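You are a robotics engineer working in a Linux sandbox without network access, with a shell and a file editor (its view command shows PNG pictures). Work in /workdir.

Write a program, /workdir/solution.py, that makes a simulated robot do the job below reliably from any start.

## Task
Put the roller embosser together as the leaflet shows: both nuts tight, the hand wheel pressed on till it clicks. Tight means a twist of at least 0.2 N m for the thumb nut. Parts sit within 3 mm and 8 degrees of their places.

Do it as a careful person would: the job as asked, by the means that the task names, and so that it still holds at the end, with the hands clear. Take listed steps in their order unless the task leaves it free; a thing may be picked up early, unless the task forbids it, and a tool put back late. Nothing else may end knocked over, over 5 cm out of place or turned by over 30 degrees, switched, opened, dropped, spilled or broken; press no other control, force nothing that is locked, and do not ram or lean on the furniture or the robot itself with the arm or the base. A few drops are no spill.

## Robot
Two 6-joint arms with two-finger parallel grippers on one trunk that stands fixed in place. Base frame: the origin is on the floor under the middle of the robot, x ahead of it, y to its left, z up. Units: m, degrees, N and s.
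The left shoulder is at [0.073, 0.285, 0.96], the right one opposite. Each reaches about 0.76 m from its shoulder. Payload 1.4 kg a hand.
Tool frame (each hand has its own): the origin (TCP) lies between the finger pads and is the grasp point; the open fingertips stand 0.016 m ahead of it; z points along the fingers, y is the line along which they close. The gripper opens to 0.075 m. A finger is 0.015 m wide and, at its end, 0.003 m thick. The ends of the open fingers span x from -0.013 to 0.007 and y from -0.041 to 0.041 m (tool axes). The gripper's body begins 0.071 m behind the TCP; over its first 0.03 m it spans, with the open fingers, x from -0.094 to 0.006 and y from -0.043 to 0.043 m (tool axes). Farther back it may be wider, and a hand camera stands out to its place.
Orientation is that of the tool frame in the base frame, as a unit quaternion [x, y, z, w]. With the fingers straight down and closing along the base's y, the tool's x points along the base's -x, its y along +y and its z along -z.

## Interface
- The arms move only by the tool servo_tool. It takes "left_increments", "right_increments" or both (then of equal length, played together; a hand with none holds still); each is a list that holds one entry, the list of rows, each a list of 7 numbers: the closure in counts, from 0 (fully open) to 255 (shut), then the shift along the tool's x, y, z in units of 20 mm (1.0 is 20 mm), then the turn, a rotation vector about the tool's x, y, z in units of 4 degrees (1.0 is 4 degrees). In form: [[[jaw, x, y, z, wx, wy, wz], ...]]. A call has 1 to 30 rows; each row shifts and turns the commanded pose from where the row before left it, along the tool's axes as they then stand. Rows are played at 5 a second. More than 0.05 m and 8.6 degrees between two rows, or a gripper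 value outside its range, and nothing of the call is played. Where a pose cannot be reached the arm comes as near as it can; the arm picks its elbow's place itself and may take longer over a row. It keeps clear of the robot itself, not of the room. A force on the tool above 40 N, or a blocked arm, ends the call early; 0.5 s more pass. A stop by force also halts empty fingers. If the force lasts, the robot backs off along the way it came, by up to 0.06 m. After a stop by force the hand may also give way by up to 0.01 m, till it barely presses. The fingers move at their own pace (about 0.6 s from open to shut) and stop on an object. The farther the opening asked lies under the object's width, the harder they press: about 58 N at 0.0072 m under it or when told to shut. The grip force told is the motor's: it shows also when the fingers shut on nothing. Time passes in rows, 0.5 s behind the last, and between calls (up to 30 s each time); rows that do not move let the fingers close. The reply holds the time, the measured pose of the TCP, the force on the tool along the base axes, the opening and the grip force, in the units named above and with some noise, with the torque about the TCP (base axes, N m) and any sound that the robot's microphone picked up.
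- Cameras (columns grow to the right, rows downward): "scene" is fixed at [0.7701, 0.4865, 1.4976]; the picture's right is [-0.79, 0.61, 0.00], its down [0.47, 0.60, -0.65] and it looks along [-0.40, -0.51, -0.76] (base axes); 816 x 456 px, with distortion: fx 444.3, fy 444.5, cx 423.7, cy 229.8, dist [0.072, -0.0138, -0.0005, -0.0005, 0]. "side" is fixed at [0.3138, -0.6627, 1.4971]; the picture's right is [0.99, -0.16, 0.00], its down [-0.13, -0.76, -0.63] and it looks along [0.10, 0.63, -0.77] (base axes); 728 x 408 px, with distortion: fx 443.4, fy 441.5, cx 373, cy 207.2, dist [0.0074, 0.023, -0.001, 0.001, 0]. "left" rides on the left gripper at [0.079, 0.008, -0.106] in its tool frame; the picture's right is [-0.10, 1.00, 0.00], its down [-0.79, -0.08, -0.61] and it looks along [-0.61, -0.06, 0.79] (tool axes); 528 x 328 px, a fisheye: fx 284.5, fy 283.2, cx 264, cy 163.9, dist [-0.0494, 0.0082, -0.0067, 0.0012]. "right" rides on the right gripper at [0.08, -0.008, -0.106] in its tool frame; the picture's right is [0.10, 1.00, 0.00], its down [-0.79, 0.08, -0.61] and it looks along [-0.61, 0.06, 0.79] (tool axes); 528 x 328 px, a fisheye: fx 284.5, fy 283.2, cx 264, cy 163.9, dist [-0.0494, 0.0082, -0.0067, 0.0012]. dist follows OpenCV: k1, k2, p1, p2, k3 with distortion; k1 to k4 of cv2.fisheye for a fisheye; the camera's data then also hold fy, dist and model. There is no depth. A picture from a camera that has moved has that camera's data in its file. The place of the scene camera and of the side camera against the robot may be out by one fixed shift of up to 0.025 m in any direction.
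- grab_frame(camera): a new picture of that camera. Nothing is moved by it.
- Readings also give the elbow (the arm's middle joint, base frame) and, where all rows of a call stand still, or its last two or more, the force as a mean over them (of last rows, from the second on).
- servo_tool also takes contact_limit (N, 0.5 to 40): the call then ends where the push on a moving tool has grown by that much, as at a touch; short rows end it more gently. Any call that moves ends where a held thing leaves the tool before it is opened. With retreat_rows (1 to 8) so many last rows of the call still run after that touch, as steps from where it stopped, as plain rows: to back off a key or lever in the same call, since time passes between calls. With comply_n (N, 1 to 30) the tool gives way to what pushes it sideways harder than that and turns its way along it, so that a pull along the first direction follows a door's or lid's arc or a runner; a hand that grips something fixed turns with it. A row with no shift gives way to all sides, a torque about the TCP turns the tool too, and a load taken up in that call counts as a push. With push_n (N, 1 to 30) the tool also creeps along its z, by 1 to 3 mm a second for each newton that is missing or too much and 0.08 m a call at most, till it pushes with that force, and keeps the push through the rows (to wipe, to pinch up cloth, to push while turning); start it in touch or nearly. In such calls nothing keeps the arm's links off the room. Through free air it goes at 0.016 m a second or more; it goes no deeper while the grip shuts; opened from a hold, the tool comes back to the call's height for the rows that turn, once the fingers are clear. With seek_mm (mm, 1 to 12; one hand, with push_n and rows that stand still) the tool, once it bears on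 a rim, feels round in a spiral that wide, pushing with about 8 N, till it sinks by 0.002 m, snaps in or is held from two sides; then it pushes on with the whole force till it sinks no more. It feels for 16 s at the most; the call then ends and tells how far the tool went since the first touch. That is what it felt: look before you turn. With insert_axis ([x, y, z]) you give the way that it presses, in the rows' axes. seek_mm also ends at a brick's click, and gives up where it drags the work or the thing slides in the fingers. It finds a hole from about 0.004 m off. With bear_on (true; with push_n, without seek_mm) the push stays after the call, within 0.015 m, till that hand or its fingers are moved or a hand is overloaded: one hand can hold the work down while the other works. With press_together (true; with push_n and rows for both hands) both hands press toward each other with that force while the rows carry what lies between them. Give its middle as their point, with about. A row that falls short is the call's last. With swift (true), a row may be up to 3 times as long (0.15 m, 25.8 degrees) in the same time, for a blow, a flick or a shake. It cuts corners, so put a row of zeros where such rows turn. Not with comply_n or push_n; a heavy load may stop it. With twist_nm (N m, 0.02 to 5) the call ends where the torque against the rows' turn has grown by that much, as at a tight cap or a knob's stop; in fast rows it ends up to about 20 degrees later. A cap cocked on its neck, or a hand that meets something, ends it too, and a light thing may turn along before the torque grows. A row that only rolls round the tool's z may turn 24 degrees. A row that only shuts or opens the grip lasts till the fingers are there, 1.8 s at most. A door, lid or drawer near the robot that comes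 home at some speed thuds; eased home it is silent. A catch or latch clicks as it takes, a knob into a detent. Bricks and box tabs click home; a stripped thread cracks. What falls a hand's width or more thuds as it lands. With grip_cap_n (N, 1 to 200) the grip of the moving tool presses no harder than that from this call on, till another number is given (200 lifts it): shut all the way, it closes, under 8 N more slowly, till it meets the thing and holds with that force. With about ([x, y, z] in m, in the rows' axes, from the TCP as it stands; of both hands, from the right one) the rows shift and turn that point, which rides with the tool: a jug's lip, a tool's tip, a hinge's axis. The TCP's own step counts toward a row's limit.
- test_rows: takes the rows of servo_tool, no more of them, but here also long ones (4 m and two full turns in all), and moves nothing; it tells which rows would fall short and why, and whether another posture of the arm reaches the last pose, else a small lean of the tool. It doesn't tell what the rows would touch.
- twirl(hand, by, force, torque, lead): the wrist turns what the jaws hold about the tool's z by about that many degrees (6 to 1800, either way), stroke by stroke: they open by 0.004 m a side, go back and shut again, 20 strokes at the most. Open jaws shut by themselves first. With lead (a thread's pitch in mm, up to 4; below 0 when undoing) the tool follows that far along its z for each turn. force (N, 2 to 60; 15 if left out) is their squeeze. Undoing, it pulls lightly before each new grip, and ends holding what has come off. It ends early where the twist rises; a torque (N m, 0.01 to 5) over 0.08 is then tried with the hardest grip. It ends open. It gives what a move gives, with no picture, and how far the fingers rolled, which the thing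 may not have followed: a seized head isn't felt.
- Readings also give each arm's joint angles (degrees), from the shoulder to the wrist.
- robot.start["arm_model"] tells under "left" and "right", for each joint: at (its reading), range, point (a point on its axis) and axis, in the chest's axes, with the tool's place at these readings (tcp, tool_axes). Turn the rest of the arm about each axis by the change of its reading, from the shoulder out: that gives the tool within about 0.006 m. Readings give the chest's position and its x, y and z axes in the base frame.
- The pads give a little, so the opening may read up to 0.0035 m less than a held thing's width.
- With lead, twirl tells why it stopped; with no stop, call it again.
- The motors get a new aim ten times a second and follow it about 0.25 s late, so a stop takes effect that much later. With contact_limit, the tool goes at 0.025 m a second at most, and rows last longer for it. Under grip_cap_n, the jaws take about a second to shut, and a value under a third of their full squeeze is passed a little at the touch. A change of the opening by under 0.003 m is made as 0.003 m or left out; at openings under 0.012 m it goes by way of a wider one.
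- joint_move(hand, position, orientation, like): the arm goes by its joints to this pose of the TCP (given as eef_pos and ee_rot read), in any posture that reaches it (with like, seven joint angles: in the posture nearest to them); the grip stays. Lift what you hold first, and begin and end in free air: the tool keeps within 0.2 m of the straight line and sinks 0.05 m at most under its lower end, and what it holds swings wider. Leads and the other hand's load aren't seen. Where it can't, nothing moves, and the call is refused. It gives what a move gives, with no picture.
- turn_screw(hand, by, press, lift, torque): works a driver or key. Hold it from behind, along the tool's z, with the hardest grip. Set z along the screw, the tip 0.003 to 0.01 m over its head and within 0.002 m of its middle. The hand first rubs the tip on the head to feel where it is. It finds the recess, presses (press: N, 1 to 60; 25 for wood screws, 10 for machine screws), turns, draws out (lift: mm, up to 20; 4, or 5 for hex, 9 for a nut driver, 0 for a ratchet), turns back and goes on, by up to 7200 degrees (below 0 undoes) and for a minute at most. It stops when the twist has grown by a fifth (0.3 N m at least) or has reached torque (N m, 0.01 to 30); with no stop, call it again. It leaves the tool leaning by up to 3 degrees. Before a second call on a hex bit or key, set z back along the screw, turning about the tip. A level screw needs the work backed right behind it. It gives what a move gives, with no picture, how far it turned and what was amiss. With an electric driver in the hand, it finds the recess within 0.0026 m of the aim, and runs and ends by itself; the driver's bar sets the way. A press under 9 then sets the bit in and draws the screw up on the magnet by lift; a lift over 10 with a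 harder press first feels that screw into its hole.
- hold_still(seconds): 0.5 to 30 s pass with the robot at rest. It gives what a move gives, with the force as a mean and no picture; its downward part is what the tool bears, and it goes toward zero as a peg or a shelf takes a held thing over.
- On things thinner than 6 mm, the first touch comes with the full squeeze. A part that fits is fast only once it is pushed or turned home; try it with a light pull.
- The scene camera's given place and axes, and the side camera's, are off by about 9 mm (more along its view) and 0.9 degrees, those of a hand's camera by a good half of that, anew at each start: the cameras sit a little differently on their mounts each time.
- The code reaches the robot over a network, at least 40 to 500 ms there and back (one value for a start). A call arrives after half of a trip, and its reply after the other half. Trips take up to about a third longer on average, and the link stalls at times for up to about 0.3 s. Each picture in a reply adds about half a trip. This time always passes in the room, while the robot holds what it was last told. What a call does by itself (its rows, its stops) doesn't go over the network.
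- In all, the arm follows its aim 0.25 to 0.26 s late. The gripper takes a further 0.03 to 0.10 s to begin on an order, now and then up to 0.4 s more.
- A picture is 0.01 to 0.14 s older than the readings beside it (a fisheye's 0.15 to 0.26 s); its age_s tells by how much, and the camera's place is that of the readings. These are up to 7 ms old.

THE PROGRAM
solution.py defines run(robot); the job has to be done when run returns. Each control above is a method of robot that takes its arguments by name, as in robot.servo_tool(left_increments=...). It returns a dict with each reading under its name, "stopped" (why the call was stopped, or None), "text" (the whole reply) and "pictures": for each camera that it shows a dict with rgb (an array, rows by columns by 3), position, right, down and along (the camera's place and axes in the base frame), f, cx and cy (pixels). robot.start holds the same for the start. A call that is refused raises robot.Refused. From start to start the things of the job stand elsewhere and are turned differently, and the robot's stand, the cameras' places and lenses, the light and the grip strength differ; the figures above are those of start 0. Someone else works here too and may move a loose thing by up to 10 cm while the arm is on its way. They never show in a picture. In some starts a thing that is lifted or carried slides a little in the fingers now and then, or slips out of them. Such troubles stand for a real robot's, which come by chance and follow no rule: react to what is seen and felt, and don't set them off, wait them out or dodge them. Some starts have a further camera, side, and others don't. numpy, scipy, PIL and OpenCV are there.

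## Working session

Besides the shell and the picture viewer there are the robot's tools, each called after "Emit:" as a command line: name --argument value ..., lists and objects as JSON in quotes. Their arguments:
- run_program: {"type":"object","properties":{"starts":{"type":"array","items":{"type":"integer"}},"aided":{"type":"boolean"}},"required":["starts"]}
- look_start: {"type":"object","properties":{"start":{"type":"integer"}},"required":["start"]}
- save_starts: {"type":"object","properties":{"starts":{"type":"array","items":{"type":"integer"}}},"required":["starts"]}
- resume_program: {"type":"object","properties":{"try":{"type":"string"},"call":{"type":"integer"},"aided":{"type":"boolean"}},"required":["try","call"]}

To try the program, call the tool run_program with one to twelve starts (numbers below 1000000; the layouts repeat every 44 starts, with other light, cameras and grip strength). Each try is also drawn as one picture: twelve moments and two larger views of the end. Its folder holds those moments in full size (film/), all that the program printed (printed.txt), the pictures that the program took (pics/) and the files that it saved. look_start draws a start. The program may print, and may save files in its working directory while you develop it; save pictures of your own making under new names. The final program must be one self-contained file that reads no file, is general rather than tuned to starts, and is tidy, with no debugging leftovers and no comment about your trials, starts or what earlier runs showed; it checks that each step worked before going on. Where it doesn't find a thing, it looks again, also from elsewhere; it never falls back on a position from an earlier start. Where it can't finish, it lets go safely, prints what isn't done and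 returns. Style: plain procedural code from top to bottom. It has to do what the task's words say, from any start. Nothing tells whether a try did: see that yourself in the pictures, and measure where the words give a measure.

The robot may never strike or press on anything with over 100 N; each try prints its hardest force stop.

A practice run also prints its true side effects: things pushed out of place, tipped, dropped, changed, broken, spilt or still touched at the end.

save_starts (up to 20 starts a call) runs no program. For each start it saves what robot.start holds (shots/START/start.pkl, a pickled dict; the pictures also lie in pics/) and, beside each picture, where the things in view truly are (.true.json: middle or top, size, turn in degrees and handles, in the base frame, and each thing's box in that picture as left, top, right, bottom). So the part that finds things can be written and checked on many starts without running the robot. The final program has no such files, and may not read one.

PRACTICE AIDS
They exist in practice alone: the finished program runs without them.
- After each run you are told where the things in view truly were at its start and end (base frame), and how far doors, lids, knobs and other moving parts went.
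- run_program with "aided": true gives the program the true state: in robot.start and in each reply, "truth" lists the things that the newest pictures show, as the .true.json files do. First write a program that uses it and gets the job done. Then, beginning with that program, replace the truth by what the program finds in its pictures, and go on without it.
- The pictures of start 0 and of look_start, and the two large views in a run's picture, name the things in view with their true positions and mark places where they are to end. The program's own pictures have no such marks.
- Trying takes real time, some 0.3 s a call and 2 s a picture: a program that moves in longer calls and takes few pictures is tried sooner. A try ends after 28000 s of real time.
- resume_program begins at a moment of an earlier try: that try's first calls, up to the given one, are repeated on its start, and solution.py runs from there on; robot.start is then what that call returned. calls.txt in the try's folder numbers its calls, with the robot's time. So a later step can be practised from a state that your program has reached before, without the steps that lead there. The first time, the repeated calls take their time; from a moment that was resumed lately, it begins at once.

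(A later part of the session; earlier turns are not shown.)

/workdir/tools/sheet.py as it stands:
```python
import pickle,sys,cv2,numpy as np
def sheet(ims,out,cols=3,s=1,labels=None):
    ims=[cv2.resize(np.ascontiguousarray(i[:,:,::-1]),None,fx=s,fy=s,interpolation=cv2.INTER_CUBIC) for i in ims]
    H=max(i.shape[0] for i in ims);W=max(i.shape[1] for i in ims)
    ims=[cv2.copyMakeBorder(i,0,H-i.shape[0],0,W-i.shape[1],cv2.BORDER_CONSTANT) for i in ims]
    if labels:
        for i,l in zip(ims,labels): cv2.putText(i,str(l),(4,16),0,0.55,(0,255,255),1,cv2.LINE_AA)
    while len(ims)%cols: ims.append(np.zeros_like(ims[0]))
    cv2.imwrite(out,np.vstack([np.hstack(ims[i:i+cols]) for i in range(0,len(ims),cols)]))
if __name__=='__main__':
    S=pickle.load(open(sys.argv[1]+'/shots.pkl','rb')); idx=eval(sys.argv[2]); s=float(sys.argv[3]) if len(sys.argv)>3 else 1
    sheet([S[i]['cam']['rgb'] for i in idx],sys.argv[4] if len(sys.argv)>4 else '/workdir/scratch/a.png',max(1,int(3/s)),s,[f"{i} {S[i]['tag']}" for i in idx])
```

Emit:
run_program --starts '[706,708,722]' --aided true

```text
start 706: the program ran to its end; ended at 436 s after 250 calls; force stops 0; side effects: none; picture: runs/042_start706/film.png
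truly, at the start (base frame, m): embosser frame middle [0.443, -0.007, 0.805], turned -23.0 degrees; half bearing middle [0.467, -0.367, 0.756], turned 104.0 degrees; double bearing middle [0.344, -0.137, 0.764], turned -26.0 degrees; half bearing middle [0.353, -0.334, 0.756], turned -91.0 degrees; spring pad middle [0.411, -0.236, 0.755], turned -180.0 degrees; half bearing middle [0.398, -0.285, 0.756], turned -32.0 degrees; double bearing middle [0.326, -0.408, 0.755], turned -116.0 degrees; half bearing middle [0.421, -0.173, 0.756], turned -91.0 degrees; spring pad middle [0.385, -0.377, 0.753], turned -15.0 degrees; rubber roller middle [0.376, 0.249, 0.764], turned -1.0 degrees; flower roller middle [0.452, 0.257, 0.764], turned 179.0 degrees; top bridge middle [0.579, 0.272, 0.76], turned 73.0 degrees; feed plate middle [0.564, -0.265, 0.762], turned -91.0 degrees; thumb nut middle [0.523, -0.372, 0.754], turned 168.0 degrees; thumb nut middle [0.576, -0.367, 0.754], turned -149.0 degrees; hand wheel middle [0.49, -0.184, 0.773], turned 179.0 degrees
truly, at the end (base frame, m): embosser frame middle [0.425, 0.013, 0.805], turned 121.0 degrees; half bearing middle [0.451, -0.065, 0.78], turned 121.0 degrees; double bearing middle [0.343, -0.136, 0.764], turned -26.0 degrees; half bearing middle [0.352, -0.334, 0.756], turned -91.0 degrees; spring pad middle [0.411, -0.236, 0.755], turned -180.0 degrees; half bearing middle [0.368, 0.073, 0.78], turned -59.0 degrees; double bearing middle [0.326, -0.408, 0.755], turned -116.0 degrees; half bearing middle [0.421, -0.173, 0.756], turned -91.0 degrees; spring pad middle [0.385, -0.378, 0.753], turned -15.0 degrees; rubber roller middle [0.406, 0.011, 0.787], turned -149.0 degrees; flower roller middle [0.452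, 0.257, 0.764], turned 179.0 degrees; top bridge middle [0.41, 0.004, 0.847], turned -59.0 degrees; feed plate middle [0.564, -0.265, 0.762], turned -91.0 degrees; thumb nut middle [0.523, -0.372, 0.754], turned 168.0 degrees; thumb nut middle [0.468, -0.054, 0.855], turned 17.0 degrees; hand wheel middle [0.357, 0.092, 0.787], turned 31.0 degrees

start 708: the program ran to its end; ended at 1019 s after 475 calls; force stops 0; side effects: none; picture: runs/042_start708/film.png
truly, at the start (base frame, m): embosser frame middle [0.492, 0.115, 0.805], turned -167.0 degrees; half bearing middle [0.384, -0.196, 0.756], turned -177.0 degrees; double bearing middle [0.394, -0.022, 0.764], turned 25.0 degrees; half bearing middle [0.34, -0.242, 0.756], turned -90.0 degrees; spring pad middle [0.316, -0.135, 0.755], turned -112.0 degrees; half bearing middle [0.407, -0.291, 0.752], turned 115.0 degrees; double bearing middle [0.348, -0.306, 0.755], turned 87.0 degrees; half bearing middle [0.406, -0.08, 0.756], turned -90.0 degrees; spring pad middle [0.436, -0.178, 0.755], turned 107.0 degrees; rubber roller middle [0.354, 0.341, 0.764], turned 0.0 degrees; flower roller middle [0.431, 0.35, 0.764], turned -180.0 degrees; top bridge middle [0.601, 0.374, 0.752], turned -174.0 degrees; feed plate middle [0.55, -0.17, 0.762], turned -90.0 degrees; thumb nut middle [0.468, -0.238, 0.754], turned -172.0 degrees; thumb nut middle [0.49, -0.278, 0.754], turned -87.0 degrees; hand wheel middle [0.476, -0.09, 0.773], turned -180.0 degrees
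truly, at the end (base frame, m): embosser frame middle [0.407, 0.087, 0.805], turned 124.0 degrees; half bearing middle [0.437, 0.01, 0.78], turned 124.0 degrees; double bearing middle [0.391, 0.241, 0.764], turned 80.0 degrees; half bearing middle [0.34, -0.242, 0.756], turned -90.0 degrees; spring pad middle [0.316, -0.135, 0.755], turned -112.0 degrees; half bearing middle [0.348, 0.143, 0.78], turned 124.0 degrees; double bearing middle [0.348, -0.306, 0.755], turned 87.0 degrees; half bearing middle [0.406, -0.08, 0.756], turned -90.0 degrees; spring pad middle [0.436, -0.178, 0.755], turned 107.0 degrees; rubber roller middle [0.388, 0.084, 0.787], turned -146.0 degrees; flower roller middle [0.431, 0.35, 0.764], turned -180.0 degrees; top bridge middle [0.393, 0.077, 0.847], turned 124.0 degrees; feed plate middle [0.55, -0.17, 0.762], turned -90.0 degrees; thumb nut middle [0.468, -0.238, 0.754], turned -172.0 degrees; thumb nut middle [0.455, 0.022, 0.855], turned 18.0 degrees; hand wheel middle [0.336, 0.162, 0.787], turned -146.0 degrees

start 722: the program ran to its end; ended at 997 s after 485 calls; force stops 0; side effects: none; picture: runs/042_start722/film.png
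truly, at the start (base frame, m): embosser frame middle [0.354, 0.09, 0.805], turned -79.0 degrees; half bearing middle [0.348, -0.264, 0.754], turned 130.0 degrees; double bearing middle [0.286, 0.217, 0.764], turned -90.0 degrees; half bearing middle [0.306, -0.222, 0.756], turned -88.0 degrees; spring pad middle [0.393, -0.235, 0.755], turned -156.0 degrees; half bearing middle [0.304, -0.169, 0.756], turned -88.0 degrees; double bearing middle [0.498, -0.307, 0.755], turned 65.0 degrees; half bearing middle [0.366, -0.058, 0.756], turned -88.0 degrees; spring pad middle [0.374, -0.182, 0.755], turned -99.0 degrees; rubber roller middle [0.297, 0.36, 0.764], turned 2.0 degrees; flower roller middle [0.373, 0.373, 0.764], turned -178.0 degrees; top bridge middle [0.464, 0.419, 0.758], turned 83.0 degrees; feed plate middle [0.513, -0.142, 0.762], turned -88.0 degrees; thumb nut middle [0.39, -0.136, 0.754], turned -55.0 degrees; thumb nut middle [0.451, -0.152, 0.754], turned -39.0 degrees; hand wheel middle [0.436, -0.065, 0.773], turned -178.0 degrees
truly, at the end (base frame, m): embosser frame middle [0.415, 0.111, 0.805], turned 123.0 degrees; half bearing middle [0.444, 0.034, 0.78], turned 123.0 degrees; double bearing middle [0.281, 0.213, 0.764], turned -93.0 degrees; half bearing middle [0.306, -0.222, 0.756], turned -88.0 degrees; spring pad middle [0.393, -0.235, 0.755], turned -156.0 degrees; half bearing middle [0.358, 0.168, 0.78], turned -57.0 degrees; double bearing middle [0.498, -0.307, 0.755], turned 65.0 degrees; half bearing middle [0.366, -0.058, 0.756], turned -88.0 degrees; spring pad middle [0.374, -0.182, 0.755], turned -99.0 degrees; rubber roller middle [0.396, 0.108, 0.787], turned 33.0 degrees; flower roller middle [0.373, 0.373,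 0.764], turned -178.0 degrees; top bridge middle [0.401, 0.101, 0.847], turned -57.0 degrees; feed plate middle [0.513, -0.142, 0.762], turned -88.0 degrees; thumb nut middle [0.39, -0.136, 0.754], turned -55.0 degrees; thumb nut middle [0.461, 0.045, 0.855], turned 17.0 degrees; hand wheel middle [0.345, 0.188, 0.787], turned -147.0 degrees
```

```bash
cd /workdir; for s in 706 708 722; do echo == $s; grep -v '   r[0-9]' runs/042_start$s/log.txt | grep -v ' lag \|stops so far\|SAVED\|look F.* .*[0-9 ]\]$' | awk '/SEAT 14/,0' | cut -c1-185 | head -75; done
```

```text
== 706
[131] ==== SEAT 14 hand wheel t=198
[131] PLAN wheel t=198 cpu 0.1 right cost 13 moves 1 rise 0.0 open 62 w 48 skew 0
[134] hover True 0.63 [ 0.15 -0.17  0.58  0.02 -0.    0.02] match 0.64 beyond [-0.31 -1.16 -0.09 -0.03  0.02 -0.13]
[139] take True w 46.5 [-0.04  0.   -0.58  0.    0.08  0.  ]
[141] look F0.00 [ 0. -0.  0.] P0.65/402 slip [-0.38  0.04  0.48 -0.    0.24 -0.07] at [58.75 -2.81  2.93 -0.43 -0.06 -0.11] true []
[144] look F0.57 [ 1.36  1.5  -0.18] P0.00/0 slip [-0.38  0.04  0.48 -0.    0.24 -0.07] at [21.11  3.36 -2.62  0.4  -0.22  0.4 ] true []
[149]   enter 14.0 -> 11.3
[150]   slide_down 2.0 -> -0.9
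[151] look F0.63 [ 0.6  -0.17  0.02] P0.00/0 slip [-0.38  0.04  0.48 -0.    0.24 -0.07] at [-0.37 -0.18  1.02 -0.31 -0.74  0.3 ] true [(array([ 1. , -0.1,  0. ]), 91)]
[151]   home True [-0.18  1.02 -0.37]
[153] put_in True
[163] NOTE heard: snap
[165] PRESSED True t=250
[165] ==== SEAT 11 thumb nut t=250
[165] PLAN nut t=250 cpu 19.7 right cost 182 moves 2 rise 1.2 open 45 w 26 skew 12
[168] hover True 0.69 [-0.55  0.44 -0.07  0.    0.   -0.8 ] match 0.66 beyond [-0.11 -0.56  0.18 -0.1  -0.21  0.01]
[173] take True w 23.1 [ 2.6   0.   -0.41  0.    0.1   0.  ]
[173] SET DOWN
[181] PLAN nut t=294 cpu 1.9 right cost 70 moves 1 rise 0.0 open 48 w 26 skew 17
[183] hover True 0.67 [  1.63  -6.36  -7.02 -89.99   1.51  -0.02] match 0.58 beyond [-2.   -0.74 -0.23 -0.18  0.02  0.17]
[183] PLAN nut t=299 cpu 0.3 right cost 12 moves 1 rise 0.0 open 40 w 26 skew 0
[185] hover True 0.74 [-0.29  0.79 -0.22 -0.   -0.    0.2 ] match 0.71 beyond [-1.37 -0.72  0.2  -0.06  0.1  -0.18]
[191] take True w 24.4 [ 0.26  0.   -0.46  0.   -0.01  0.  ]
[193] look F0.58 [-0.35  2.79  0.24] P0.70/209 slip [-0.65  0.09  0.02  0.1  -0.3  -0.  ] at [-2.18  2.03 26.17 -0.35 -0.48 -0.68] true [(array([-1.3,  2.2, 25. ]), 0)]
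[198]   enter 10.4 -> 7.5
[198]   slide_down 6.4 -> 7.5
[198]   home True [-0.35 -0.34  7.46]
[200] put_in True
[202] CHECK true [(array([-0.1,  0.3,  6. ]), 0)]
[202]   fit True 0.50 c0.75 [-0.44  0.11  7.04 -0.07 -0.05 -0.  ]
[202]   fit False 0.08 c0.64 [-0.03 -0.11 10.52  0.01  0.02  0.  ]
[232] STOPPED servo_tool stopped in row 6 (right hand): the torque grew by the amount asked; the commanded pose is now the measured one
[245]   tighten True
[247] SCREWED True 6.1 t=430
[249] CHECK true [(array([0.4, 1.1, 0. ]), 0)]
[249]   fit True 0.33 c0.68 [ 0.31  0.24  0.17  0.04  0.   -0.  ]
[249]   fit False 0.11 c0.66 [ 0.35  0.1   9.72  0.06  0.05 -0.  ]
[250] END
== 708
[194] ==== SEAT 14 hand wheel t=311
[194] PLAN wheel t=311 cpu 4.7 right cost 70 moves 2 rise 0.0 open 28 w 14 skew 0
[197] hover True 0.68 [ 0.19 -0.45  0.01 -0.    0.   -0.25] match 0.67 beyond [-0.13 -0.87 -0.68 -0.1   0.16 -0.03]
[204] take True w 13.8 [-1.19  0.   -2.89  0.   -0.07  0.  ]
[204] SET DOWN
[210] PLAN wheel t=338 cpu 0.1 right cost 14 moves 1 rise 0.0 open 62 w 48 skew 0
[212] hover True 0.58 [19.8  -3.22  1.03  0.   -0.    0.73] match 0.65 beyond [-0.69 -0.74  0.25 -0.01  0.19 -0.05]
[212] PLAN wheel t=342 cpu 0.1 right cost 14 moves 1 rise 0.0 open 62 w 48 skew 0
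[214] hover True 0.62 [ 0.31 -0.04 -0.17 -0.    0.   -0.23] match 0.65 beyond [-0.71 -0.04  0.1   0.05  0.27  0.06]
[221] take True w 46.7 [-0.07  0.    0.33  0.    0.09  0.  ]
[223] look F0.77 [-0.28  0.22  0.05] P0.64/404 slip [-0.22  0.    0.75  0.   -0.19 -0.2 ] at [56.45  2.71  0.98  0.1  -0.28  0.16] true []
[226] look F0.60 [0.06 0.01 0.16] P0.00/0 slip [-0.22  0.    0.75  0.   -0.19 -0.2 ] at [21.49  0.92 -3.25  0.35  0.15 -0.19] true []
[231]   enter 14.0 -> 8.3
[232]   slide_down 2.0 -> 1.3
[233] look F0.63 [ 0.46 -0.45 -0.27] P0.00/0 slip [-0.22  0.    0.75  0.   -0.19 -0.2 ] at [ 1.95 -0.14  0.08 -0.58 -0.5   0.36] true [(array([ 2. ,  0.2, -1. ]), 90)]
[233]   home True [-0.14  0.08  1.95]
[235] put_in True
[243] NOTE heard: snap
[245] PRESSED True t=395
[245] ==== SEAT 11 thumb nut t=395
[245] PLAN nut t=395 cpu 24.4 right cost 154 moves 2 rise 0.9 open 45 w 26 skew 12
[248] hover True 0.75 [-1.61 -0.08  0.21 -0.    0.01  1.09] match 0.60 beyond [-0.13 -0.95  0.39 -0.25 -0.32 -0.33]
[255] take True w 23.2 [1.33 0.   0.19 0.   0.06 0.  ]
[255] SET DOWN
[261] PLAN nut t=447 cpu 0.2 right cost 54 moves 1 rise 0.0 open 40 w 26 skew 0
[263] hover True 0.45 [-0.46  6.31 -0.21  0.   -0.   -3.75] match 0.54 beyond [-1.56 -0.39 -0.28 -0.12  0.01  0.06]
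[269] take True w 23.2 [ 0.64  0.   -0.74  0.    0.    0.  ]
[271] look F0.68 [-1.32  3.3  -0.07] P0.91/190 slip [ 0.41 -0.27  1.12 -0.02 -0.3  -0.02] at [-6.36  1.63 22.8   0.09  0.52  0.07] true [(array([-6.8,  1.8, 19. ]), 176)]
[276]   enter 10.4 -> 8.2
[277]   slide_down 6.4 -> 4.6
[277]   home True [ 0.31 -0.27  4.56]
[279] put_in True
[281] CHECK true [(array([0.7, 0.3, 0. ]), 180)]
[281]   fit True 0.57 c0.59 [ 0.17 -0.15  0.85 -0.15  0.34 -0.  ]
[281]   fit True 0.40 c0.99 [ 0.21 -0.07 10.49 -0.07  0.12 -0.  ]
[327] SCREWED False 9.5 t=633
[329] CHECK true [(array([-0.2,  0.9,  0. ]), 180)]
[329]   fit True 0.44 c0.46 [-0.31  0.06  0.1   0.19 -0.18  0.  ]
[329]   fit True 0.29 c0.99 [-0.46 -0.19  9.76  0.06 -0.13  0.  ]
[373] SCREWED False 19.0 t=806
[375] CHECK true [(array([-0.7,  0.1,  0. ]), 180)]
[375]   fit True 0.51 c0.47 [-0.24  0.3   1.19 -0.1   0.05  0.  ]
[375]   fit True 0.26 c0.92 [-0.17 -0.35  9.76  0.04 -0.01 -0.  ]
[375] PLAN nut t=808 cpu 20.9 left cost 133 moves 2 rise 0.0 open 40 w 26 skew 0
[384] take True w 23.0 [3.6  0.   0.75 0.   0.78 0.  ]
[384] SET DOWN
[391] PLAN nut t=851 cpu 0.2 left cost 53 moves 1 rise 0.0 open 40 w 26 skew 0
[393] hover True 0.57 [ 2.21  1.31 -0.45  0.   -0.    1.49] match 0.60 beyond [-1.78 -0.61 -0.83 -0.14  0.16  0.02]
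[399] take True w 23.2 [-0.27  0.   -1.13  0.    0.12  0.  ]
[401] look F0.67 [-0.27 -1.6  -0.01] P0.91/178 slip [ 0.5   0.02  0.87 -0.04 -0.05 -0.03] at [-1.92 -0.74 25.32 -1.08 -0.32 -0.11] true [(array([-2.1, -0.2, 22. ]), 2)]
[408]   enter 10.4 -> 8.6
[411] look F0.66 [0.3  0.1  0.15] P0.93/177 slip [ 0.71 -0.03  0.57 -0.05 -0.14 -0.04] at [-1.66  1.5  20.09  0.29 -0.04  0.04] true [(array([-2.7,  2.6, 17. ]), 1)]
[419]   enter 10.4 -> 12.6
[422] look F0.67 [-0.26 -0.49 -0.12] P0.92/177 slip [ 0.68 -0.04  0.59 -0.02 -0.12 -0.02] at [ 0.01 -2.08 21.96 -0.55 -0.36 -0.07] true [(array([-0.5, -1.3, 19. ]), 0)]
[428]   enter 12.6 -> 9.4
[430]   slide_down 6.4 -> 9.0
[430]   home True [ 0.3  -0.47  8.98]
[432] put_in True
[434] CHECK true [(array([-0.2,  0.9,  6. ]), 0)]
[434]   fit True 0.58 c0.54 [ 0.1   0.18  7.25  0.03  0.16 -0.  ]
[434]   fit False 0.13 c0.75 [-0.11 -0.11 10.62  0.1   0.05 -0.  ]
[462] STOPPED servo_tool stopped in row 20 (left hand): the torque grew by the amount asked; the commanded pose is now the measured one
[470]   tighten True
[472] SCREWED True 6.0 t=1013
[474] CHECK true [(array([-0.7,  0.1,  0. ]), 0)]
[474]   fit True 0.47 c0.47 [ 0.06  0.28  1.2  -0.15  0.28  0.  ]
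[474]   fit True 0.26 c0.99 [ 0.12 -0.47  9.9   0.09 -0.06 -0.  ]
[475] END
== 722
[164] ==== SEAT 14 hand wheel t=269
[164] PLAN wheel t=269 cpu 6.7 right cost 85 moves 2 rise 0.0 open 28 w 14 skew 0
[167] hover True 0.61 [ 0.1   0.07 -0.11  0.01  0.    0.78] match 0.66 beyond [-0.26 -0.64  0.2   0.01  0.05 -0.05]
[174] take True w 13.6 [-0.46  0.   -0.21  0.   -0.06  0.  ]
[174] SET DOWN
[180] PLAN wheel t=295 cpu 1.9 left cost 30 moves 1 rise 0.0 open 62 w 48 skew 0
[183] hover True 0.57 [ 3.06  1.54  0.85  0.   -0.   -0.48] match 0.60 beyond [ 0.53 -0.79  1.65 -0.45 -0.26  0.03]
[188] take True w 46.4 [ 1.86  0.   -0.53  0.    0.    0.  ]
[190] look F0.54 [ 0.33 -0.47  0.16] P0.43/458 slip [ 0.03  0.04  1.24 -0.15  0.31 -0.18] at [51.54 -3.47 -0.1  -0.34 -0.58 -0.15] true []
[193] look F0.48 [-0.02 -0.96  0.01] P0.31/457 slip [-0.22 -0.    1.4  -0.11  1.29 -0.13] at [22.66 -0.97  0.49 -0.12 -0.63 -0.01] true []
[198]   enter 14.0 -> 11.5
[199]   slide_down 2.0 -> -0.1
[200] look F0.50 [-0.12 -1.04 -0.16] P0.32/463 slip [-0.1   0.02  1.49  0.18 -0.02  0.22] at [ 0.8   0.53 -0.11  0.45  0.66  0.18] true [(array([ 0.6,  0.4, -1. ]), 90)]
[200]   home True [ 0.53 -0.11  0.8 ]
[202] put_in True
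[212] NOTE heard: snap
[214] PRESSED True t=342
[214] ==== SEAT 11 thumb nut t=342
[214] PLAN nut t=342 cpu 24.2 right cost 143 moves 2 rise 1.3 open 40 w 26 skew 0
[217] hover True 0.85 [ 0.1   0.21  0.34 -0.    0.01  0.08] match 0.75 beyond [-1.1  -2.34  0.12 -0.17 -0.02 -0.16]
[221] take True w 24.8 [ 0.35  0.    0.78  0.   -0.14  0.  ]
[221] SET DOWN
[229] PLAN nut t=391 cpu 0.2 left cost 52 moves 1 rise 0.0 open 40 w 26 skew 0
[232] hover True 0.45 [-3.82  1.06 -0.1   0.   -0.    1.92] match 0.68 beyond [ 1.76 -0.   -0.02 -0.14 -0.42  0.31]
[237] take True w 23.2 [ 0.37  0.   -0.68  0.    0.06  0.  ]
[239] look F0.61 [-0.34  2.14 -0.11] P0.86/201 slip [ 1.57 -0.01  1.49  0.23  0.93  0.19] at [-2.68 -0.96 25.25  0.04 -0.09  0.32] true [(array([-0.7, -1.4, 21. ]), 179)]
[245]   enter 10.4 -> 13.6
[248] look F0.65 [0.84 0.4  0.24] P0.87/196 slip [ 1.4  -0.03  1.75  0.12  1.    0.1 ] at [ 0.59  1.72 20.74  0.24 -0.02 -0.27] true [(array([ 1. ,  1.2, 18. ]), 179)]
[257]   enter 13.4 -> 12.2
[260] look F0.65 [-0.21 -0.75 -0.18] P0.86/199 slip [ 1.76 -0.01  1.21  0.18  0.98  0.15] at [ 0.51 -0.9  22.25  0.64 -0.06  0.26] true [(array([ 0.7, -1.1, 19. ]), 178)]
[264]   enter 12.2 -> 10.0
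[265]   slide_down 6.4 -> 3.3
[265]   home True [-0.11  0.88  3.33]
[267] put_in True
[269] CHECK true [(array([ 1.3, -0.2,  0. ]), 180)]
[269]   fit True 0.56 c0.68 [ 0.14  0.3   0.91  0.11  0.38 -0.  ]
[269]   fit True 0.27 c0.72 [ 0.3   0.25 10.46 -0.04  0.01  0.  ]
[313] SCREWED False 9.5 t=589
[315] CHECK true [(array([-0.1, -0.5,  0. ]), 180)]
[315]   fit True 0.53 c0.47 [-0.05  0.06  1.46 -0.25 -0.16 -0.  ]
[315]   fit False 0.14 c0.76 [ 0.1   0.13 11.92 -0.18  0.02 -0.  ]
[323] STOPPED servo_tool stopped in row 5 (left hand): the held thing left the tool; the commanded pose is now the measured one
[325] SCREWED False 10.0 t=610
[327] CHECK true [(array([-0.4,  0.9,  0. ]), 180)]
[327]   fit True 0.51 c0.46 [ 0.1   0.07  0.18 -0.25  0.01  0.  ]
[327]   fit True 0.19 c0.80 [ 0.13 -0.06  9.54  0.03 -0.01  0.  ]
[371] SCREWED False 19.5 t=785
[373] CHECK true [(array([-0.4,  0.9,  0. ]), 180)]
[373]   fit True 0.52 c0.47 [ 0.14  0.03  0.22 -0.11 -0.02  0.  ]
[373]   fit True 0.22 c0.77 [ 0.13 -0.14  9.6   0.03 -0.01 -0.  ]
[373] PLAN nut t=787 cpu 22.8 left cost 132 moves 2 rise 0.0 open 40 w 26 skew 0
[382] take True w 23.2 [3.47 0.   0.53 0.   0.77 0.  ]
[382] SET DOWN
[389] PLAN nut t=828 cpu 0.2 left cost 53 moves 1 rise 0.0 open 40 w 26 skew 0
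[391] hover True 0.50 [ 1.07  2.12 -0.54  0.   -0.    2.53] match 0.74 beyond [-0.25 -0.34 -1.06 -0.17  0.03 -0.08]
[398] take True w 23.2 [-0.99  0.   -0.7   0.   -0.35  0.  ]
[401] look F0.61 [ 0.49 -1.18  0.09] P0.89/195 slip [0.43 0.02 1.81 0.21 1.02 0.18] at [ 2.08  2.79 24.76  0.43 -0.29  0.04] true [(array([ 2.1,  2.8, 22. ]), 3)]
[408]   enter 10.4 -> 9.3
[411] look F0.65 [-0.77 -0.12 -0.02] P0.85/196 slip [0.77 0.07 1.08 0.21 0.85 0.18] at [ 0.19  0.58 18.08  0.81 -0.15  0.24] true [(array([ 1. ,  1.2, 15. ]), 0)]
[420]   enter 10.4 -> 9.0
[423] look F0.64 [-0.28 -0.4   0.1 ] P0.88/195 slip [0.43 0.02 1.56 0.22 0.94 0.19] at [ 2.69  1.51 19.68  0.94 -0.67 -0.16] true [(array([ 3.7,  1.7, 19. ]), 2)]
[429]   enter 10.4 -> 7.2
[429]   slide_down 6.4 -> 7.2
[429]   home True [-1.55 -0.25  7.18]
[431] put_in True
[433] CHECK true [(array([0.4, 0.3, 6. ]), 0)]
[433]   fit True 0.72 c0.65 [ 0.35 -0.26  7.25  0.46  0.39 -0.  ]
[433]   fit False 0.11 c0.69 [-0.17  0.21 13.23 -0.02 -0.03  0.  ]
[462] STOPPED servo_tool stopped in row 5 (left hand): the torque grew by the amount asked; the commanded pose is now the measured one
[480]   tighten True
[482] SCREWED True 6.1 t=992
[484] CHECK true [(array([-0.4,  0.9,  0. ]), 0)]
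[484]   fit True 0.51 c0.48 [ 0.05  0.26  1.26 -0.22  0.08 -0.  ]
[484]   fit True 0.24 c0.82 [-0.36 -0.33  9.89  0.04 -0.07 -0.  ]
[485] END
```

```bash
cd /workdir; ls; wc -l src/*.py; cat tools/lib.py; cat scratch/sol_stub.py; cat tools/live.py
```

```text
pics
runs
scratch
shots
solution.py
src
start0
tools
   189 src/a_geom.py
   102 src/b_track.py
    93 src/c_arm.py
   106 src/d_parts.py
   188 src/e_fit.py
    94 src/f_find.py
   304 src/g_detect.py
   206 src/h_robot.py
   213 src/j_survey.py
   348 src/k_plan.py
   232 src/l_handle.py
   160 src/m_frame.py
   170 src/m_seat.py
    74 src/n_check.py
    93 src/n_nuts.py
    46 src/o_wheel.py
   116 src/p_build.py
  2734 total
import glob,pickle,sys,os,time
def src(*names):
    g={}
    code=''.join(open(f).read() for f in sorted(glob.glob('/workdir/src/*.py')) if not names or os.path.basename(f)[0] in names)
    return code
import sys; sys.path.insert(0,'/workdir/tools')
from live import *
# helpers for test programs that run on the robot
import sys; sys.path[:0]=['/workdir/tools']
from lib import *
exec(compile(src(),'SRC','exec'))
from sheet import sheet
np.set_printoptions(suppress=True,precision=2,linewidth=200)
U=np.array([1000]*3+[57.3]*3)
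NAME={'embosser frame':'frame','half bearing':'half','double bearing':'double','spring pad':'pad','rubber roller':'rubber','flower roller':'flower','top bridge':'bridge','feed plate':'feed','thumb nut':'nut','hand wheel':'wheel'}
G={'calls':0,'truth':None,'log':None}
def log(*a):
    if G['log'] is None: G['log']=open('log.txt','w')
    print(f"[{G['calls']}]",*a,file=G['log'],flush=True)
class Proxy:
    def __init__(s,r): s.r=r;s.start=r.start;s.Refused=r.Refused;G.update(calls=0,log=None,moves=None,truth=r.start.get('truth'))
    def __getattr__(s,n):
        def call(**k):
            G['calls']+=1;r=getattr(s.r,n)(**k);G['last']=r
            if r.get('truth'): G['truth']=r['truth']
            if n=='servo_tool':
                for l in r['text'].split('\n'):
                    if not l.startswith(('time_s','left_','right_','left ','right ','chest','stopped','stops so far')) and l.strip(): log('NOTE',l[:200])
            if r.get('stopped'): log('STOPPED',n,r['stopped'])
            for l in r['text'].split('\n'):
                if n!='servo_tool' and any(w in l.lower() for w in('sound','heard','click','thud','crack')): log('HEARD',l[:200])
            return r
        return call
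def state(cell,arm,tag=''):
    r=cell['reply'];h=arm['hand']
    log(tag,'lag',gap(arm['aim'],arm['read'])*U,'F',r.get(h+'_mean force',r[h+'_wrist_force']),'T',r[h+'_wrist_torque'],'w',arm['opening'],r['stopped'] or '')
def save(cell,name):
    c={k:v for k,v in cell.items() if k not in('robot','reply','grasps','blank view','rim')}
    sh=[(t,t.pop('shape')) for t in cell['things']+[cell[k] for k in('mat','ground','rests','leaflet')]]
    pickle.dump((c,G['calls']),open(f'{name}.pkl','wb'))
    for t,s in sh: t['shape']=s
    log('SAVED',name)
def load(robot,path):
    c,n=pickle.load(open(path,'rb'))
    c['rim']=make_thing('rim',c['mat']['pose']);c.setdefault('mirages',[])
    for t in c['things']+[c[k] for k in('mat','ground','rests','leaflet')]: t['shape']=SHAPES[t['kind']]
    c.update(robot=robot,grasps={});c.setdefault('clicked',False)
    for t in c['things']:
        if t['kind'] in('flower','wheel') and not t['seat'] and t['pose'][1,0]>0: t['pose']=t['pose']@turn(Z,180)
    st=pickle.load(open('/workdir/shots/0/start.pkl','rb'))['pictures']['left'];c['blank view']={'rgb':st['rgb'],'lens':st}
    for t in c['things']: t.setdefault('unsure',False);t.setdefault('misses',0)
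    for a in c['arms']: a.setdefault('shunned',[])
    if robot: G['calls']=n;take_in(c,robot.start)
    return c
def drawn(view,things,others=None,s=2,g=0.7):
    im=cv2.resize((255*(view['rgb']/255)**g).astype(np.uint8),None,fx=s,fy=s,interpolation=cv2.INTER_CUBIC)
    for t in things:
        e=edges_of(view,t,*visible_outline(view,t,things if others is None else others))
        for u in e['pixels']: cv2.circle(im,(int(((u[0]+.5)*s-.5)*16),int(((u[1]+.5)*s-.5)*16)),8,(0,255,255),-1,cv2.LINE_AA,4)
    return im
def shot(cell,view,name,things=None):
    cv2.imwrite(f"{G['calls']:03d}_{name}.jpg",drawn(view,things or cell['things'],cell['things'])[:,:,::-1])
def raw(v): return dict(hand=v['arm']['hand'],rgb=v['rgb'],lens=v['lens'],read=v['read'],camera=v['camera'],opening=v['opening'],mount=v['arm']['mount'])
def true_in_frame(kind,near=None):
    T=G['truth'];F=[t for t in T if t['name']=='embosser frame']
    if F: G['F']=shift(*F[0]['centre'])@turn(Z,F[0]['yaw'])@shift(z=-.056)
    return [(apply(inverse(G['F']),t['centre']).round(4)*1000,t['tilt'],t['yaw'],[round(z*1000-749) for z in t['foot_top_z']]) for t in T if NAME.get(t['name'])==kind and np.linalg.norm(apply(inverse(G['F']),t['centre'])[:2])<.125]
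def file_view(cell,path,opening):
    import json
    j=json.load(open(path+'.json'));j['rgb']=cv2.imread(path+'.png')[:,:,::-1].copy()
    return make_view(cell['arms'][path.endswith('right')],j,opening)
def crop(view,things,others=None,r=55,s=4):
    u=project(view['lens'],apply(inverse(view['camera']),things[0]['pose'][:3,3][None]))[0]
    return cv2.getRectSubPix(drawn(view,things,others,s),(2*r*s,2*r*s),(float(u[0]*s),float(u[1]*s)))
def brief(r): return ' | '.join(l for l in r['text'].split('\n') if not l.startswith(('left_','right_','left ','right ','chest')))
exec(compile(open('/workdir/tools/hooks.py').read(),'HOOKS','exec'))
```

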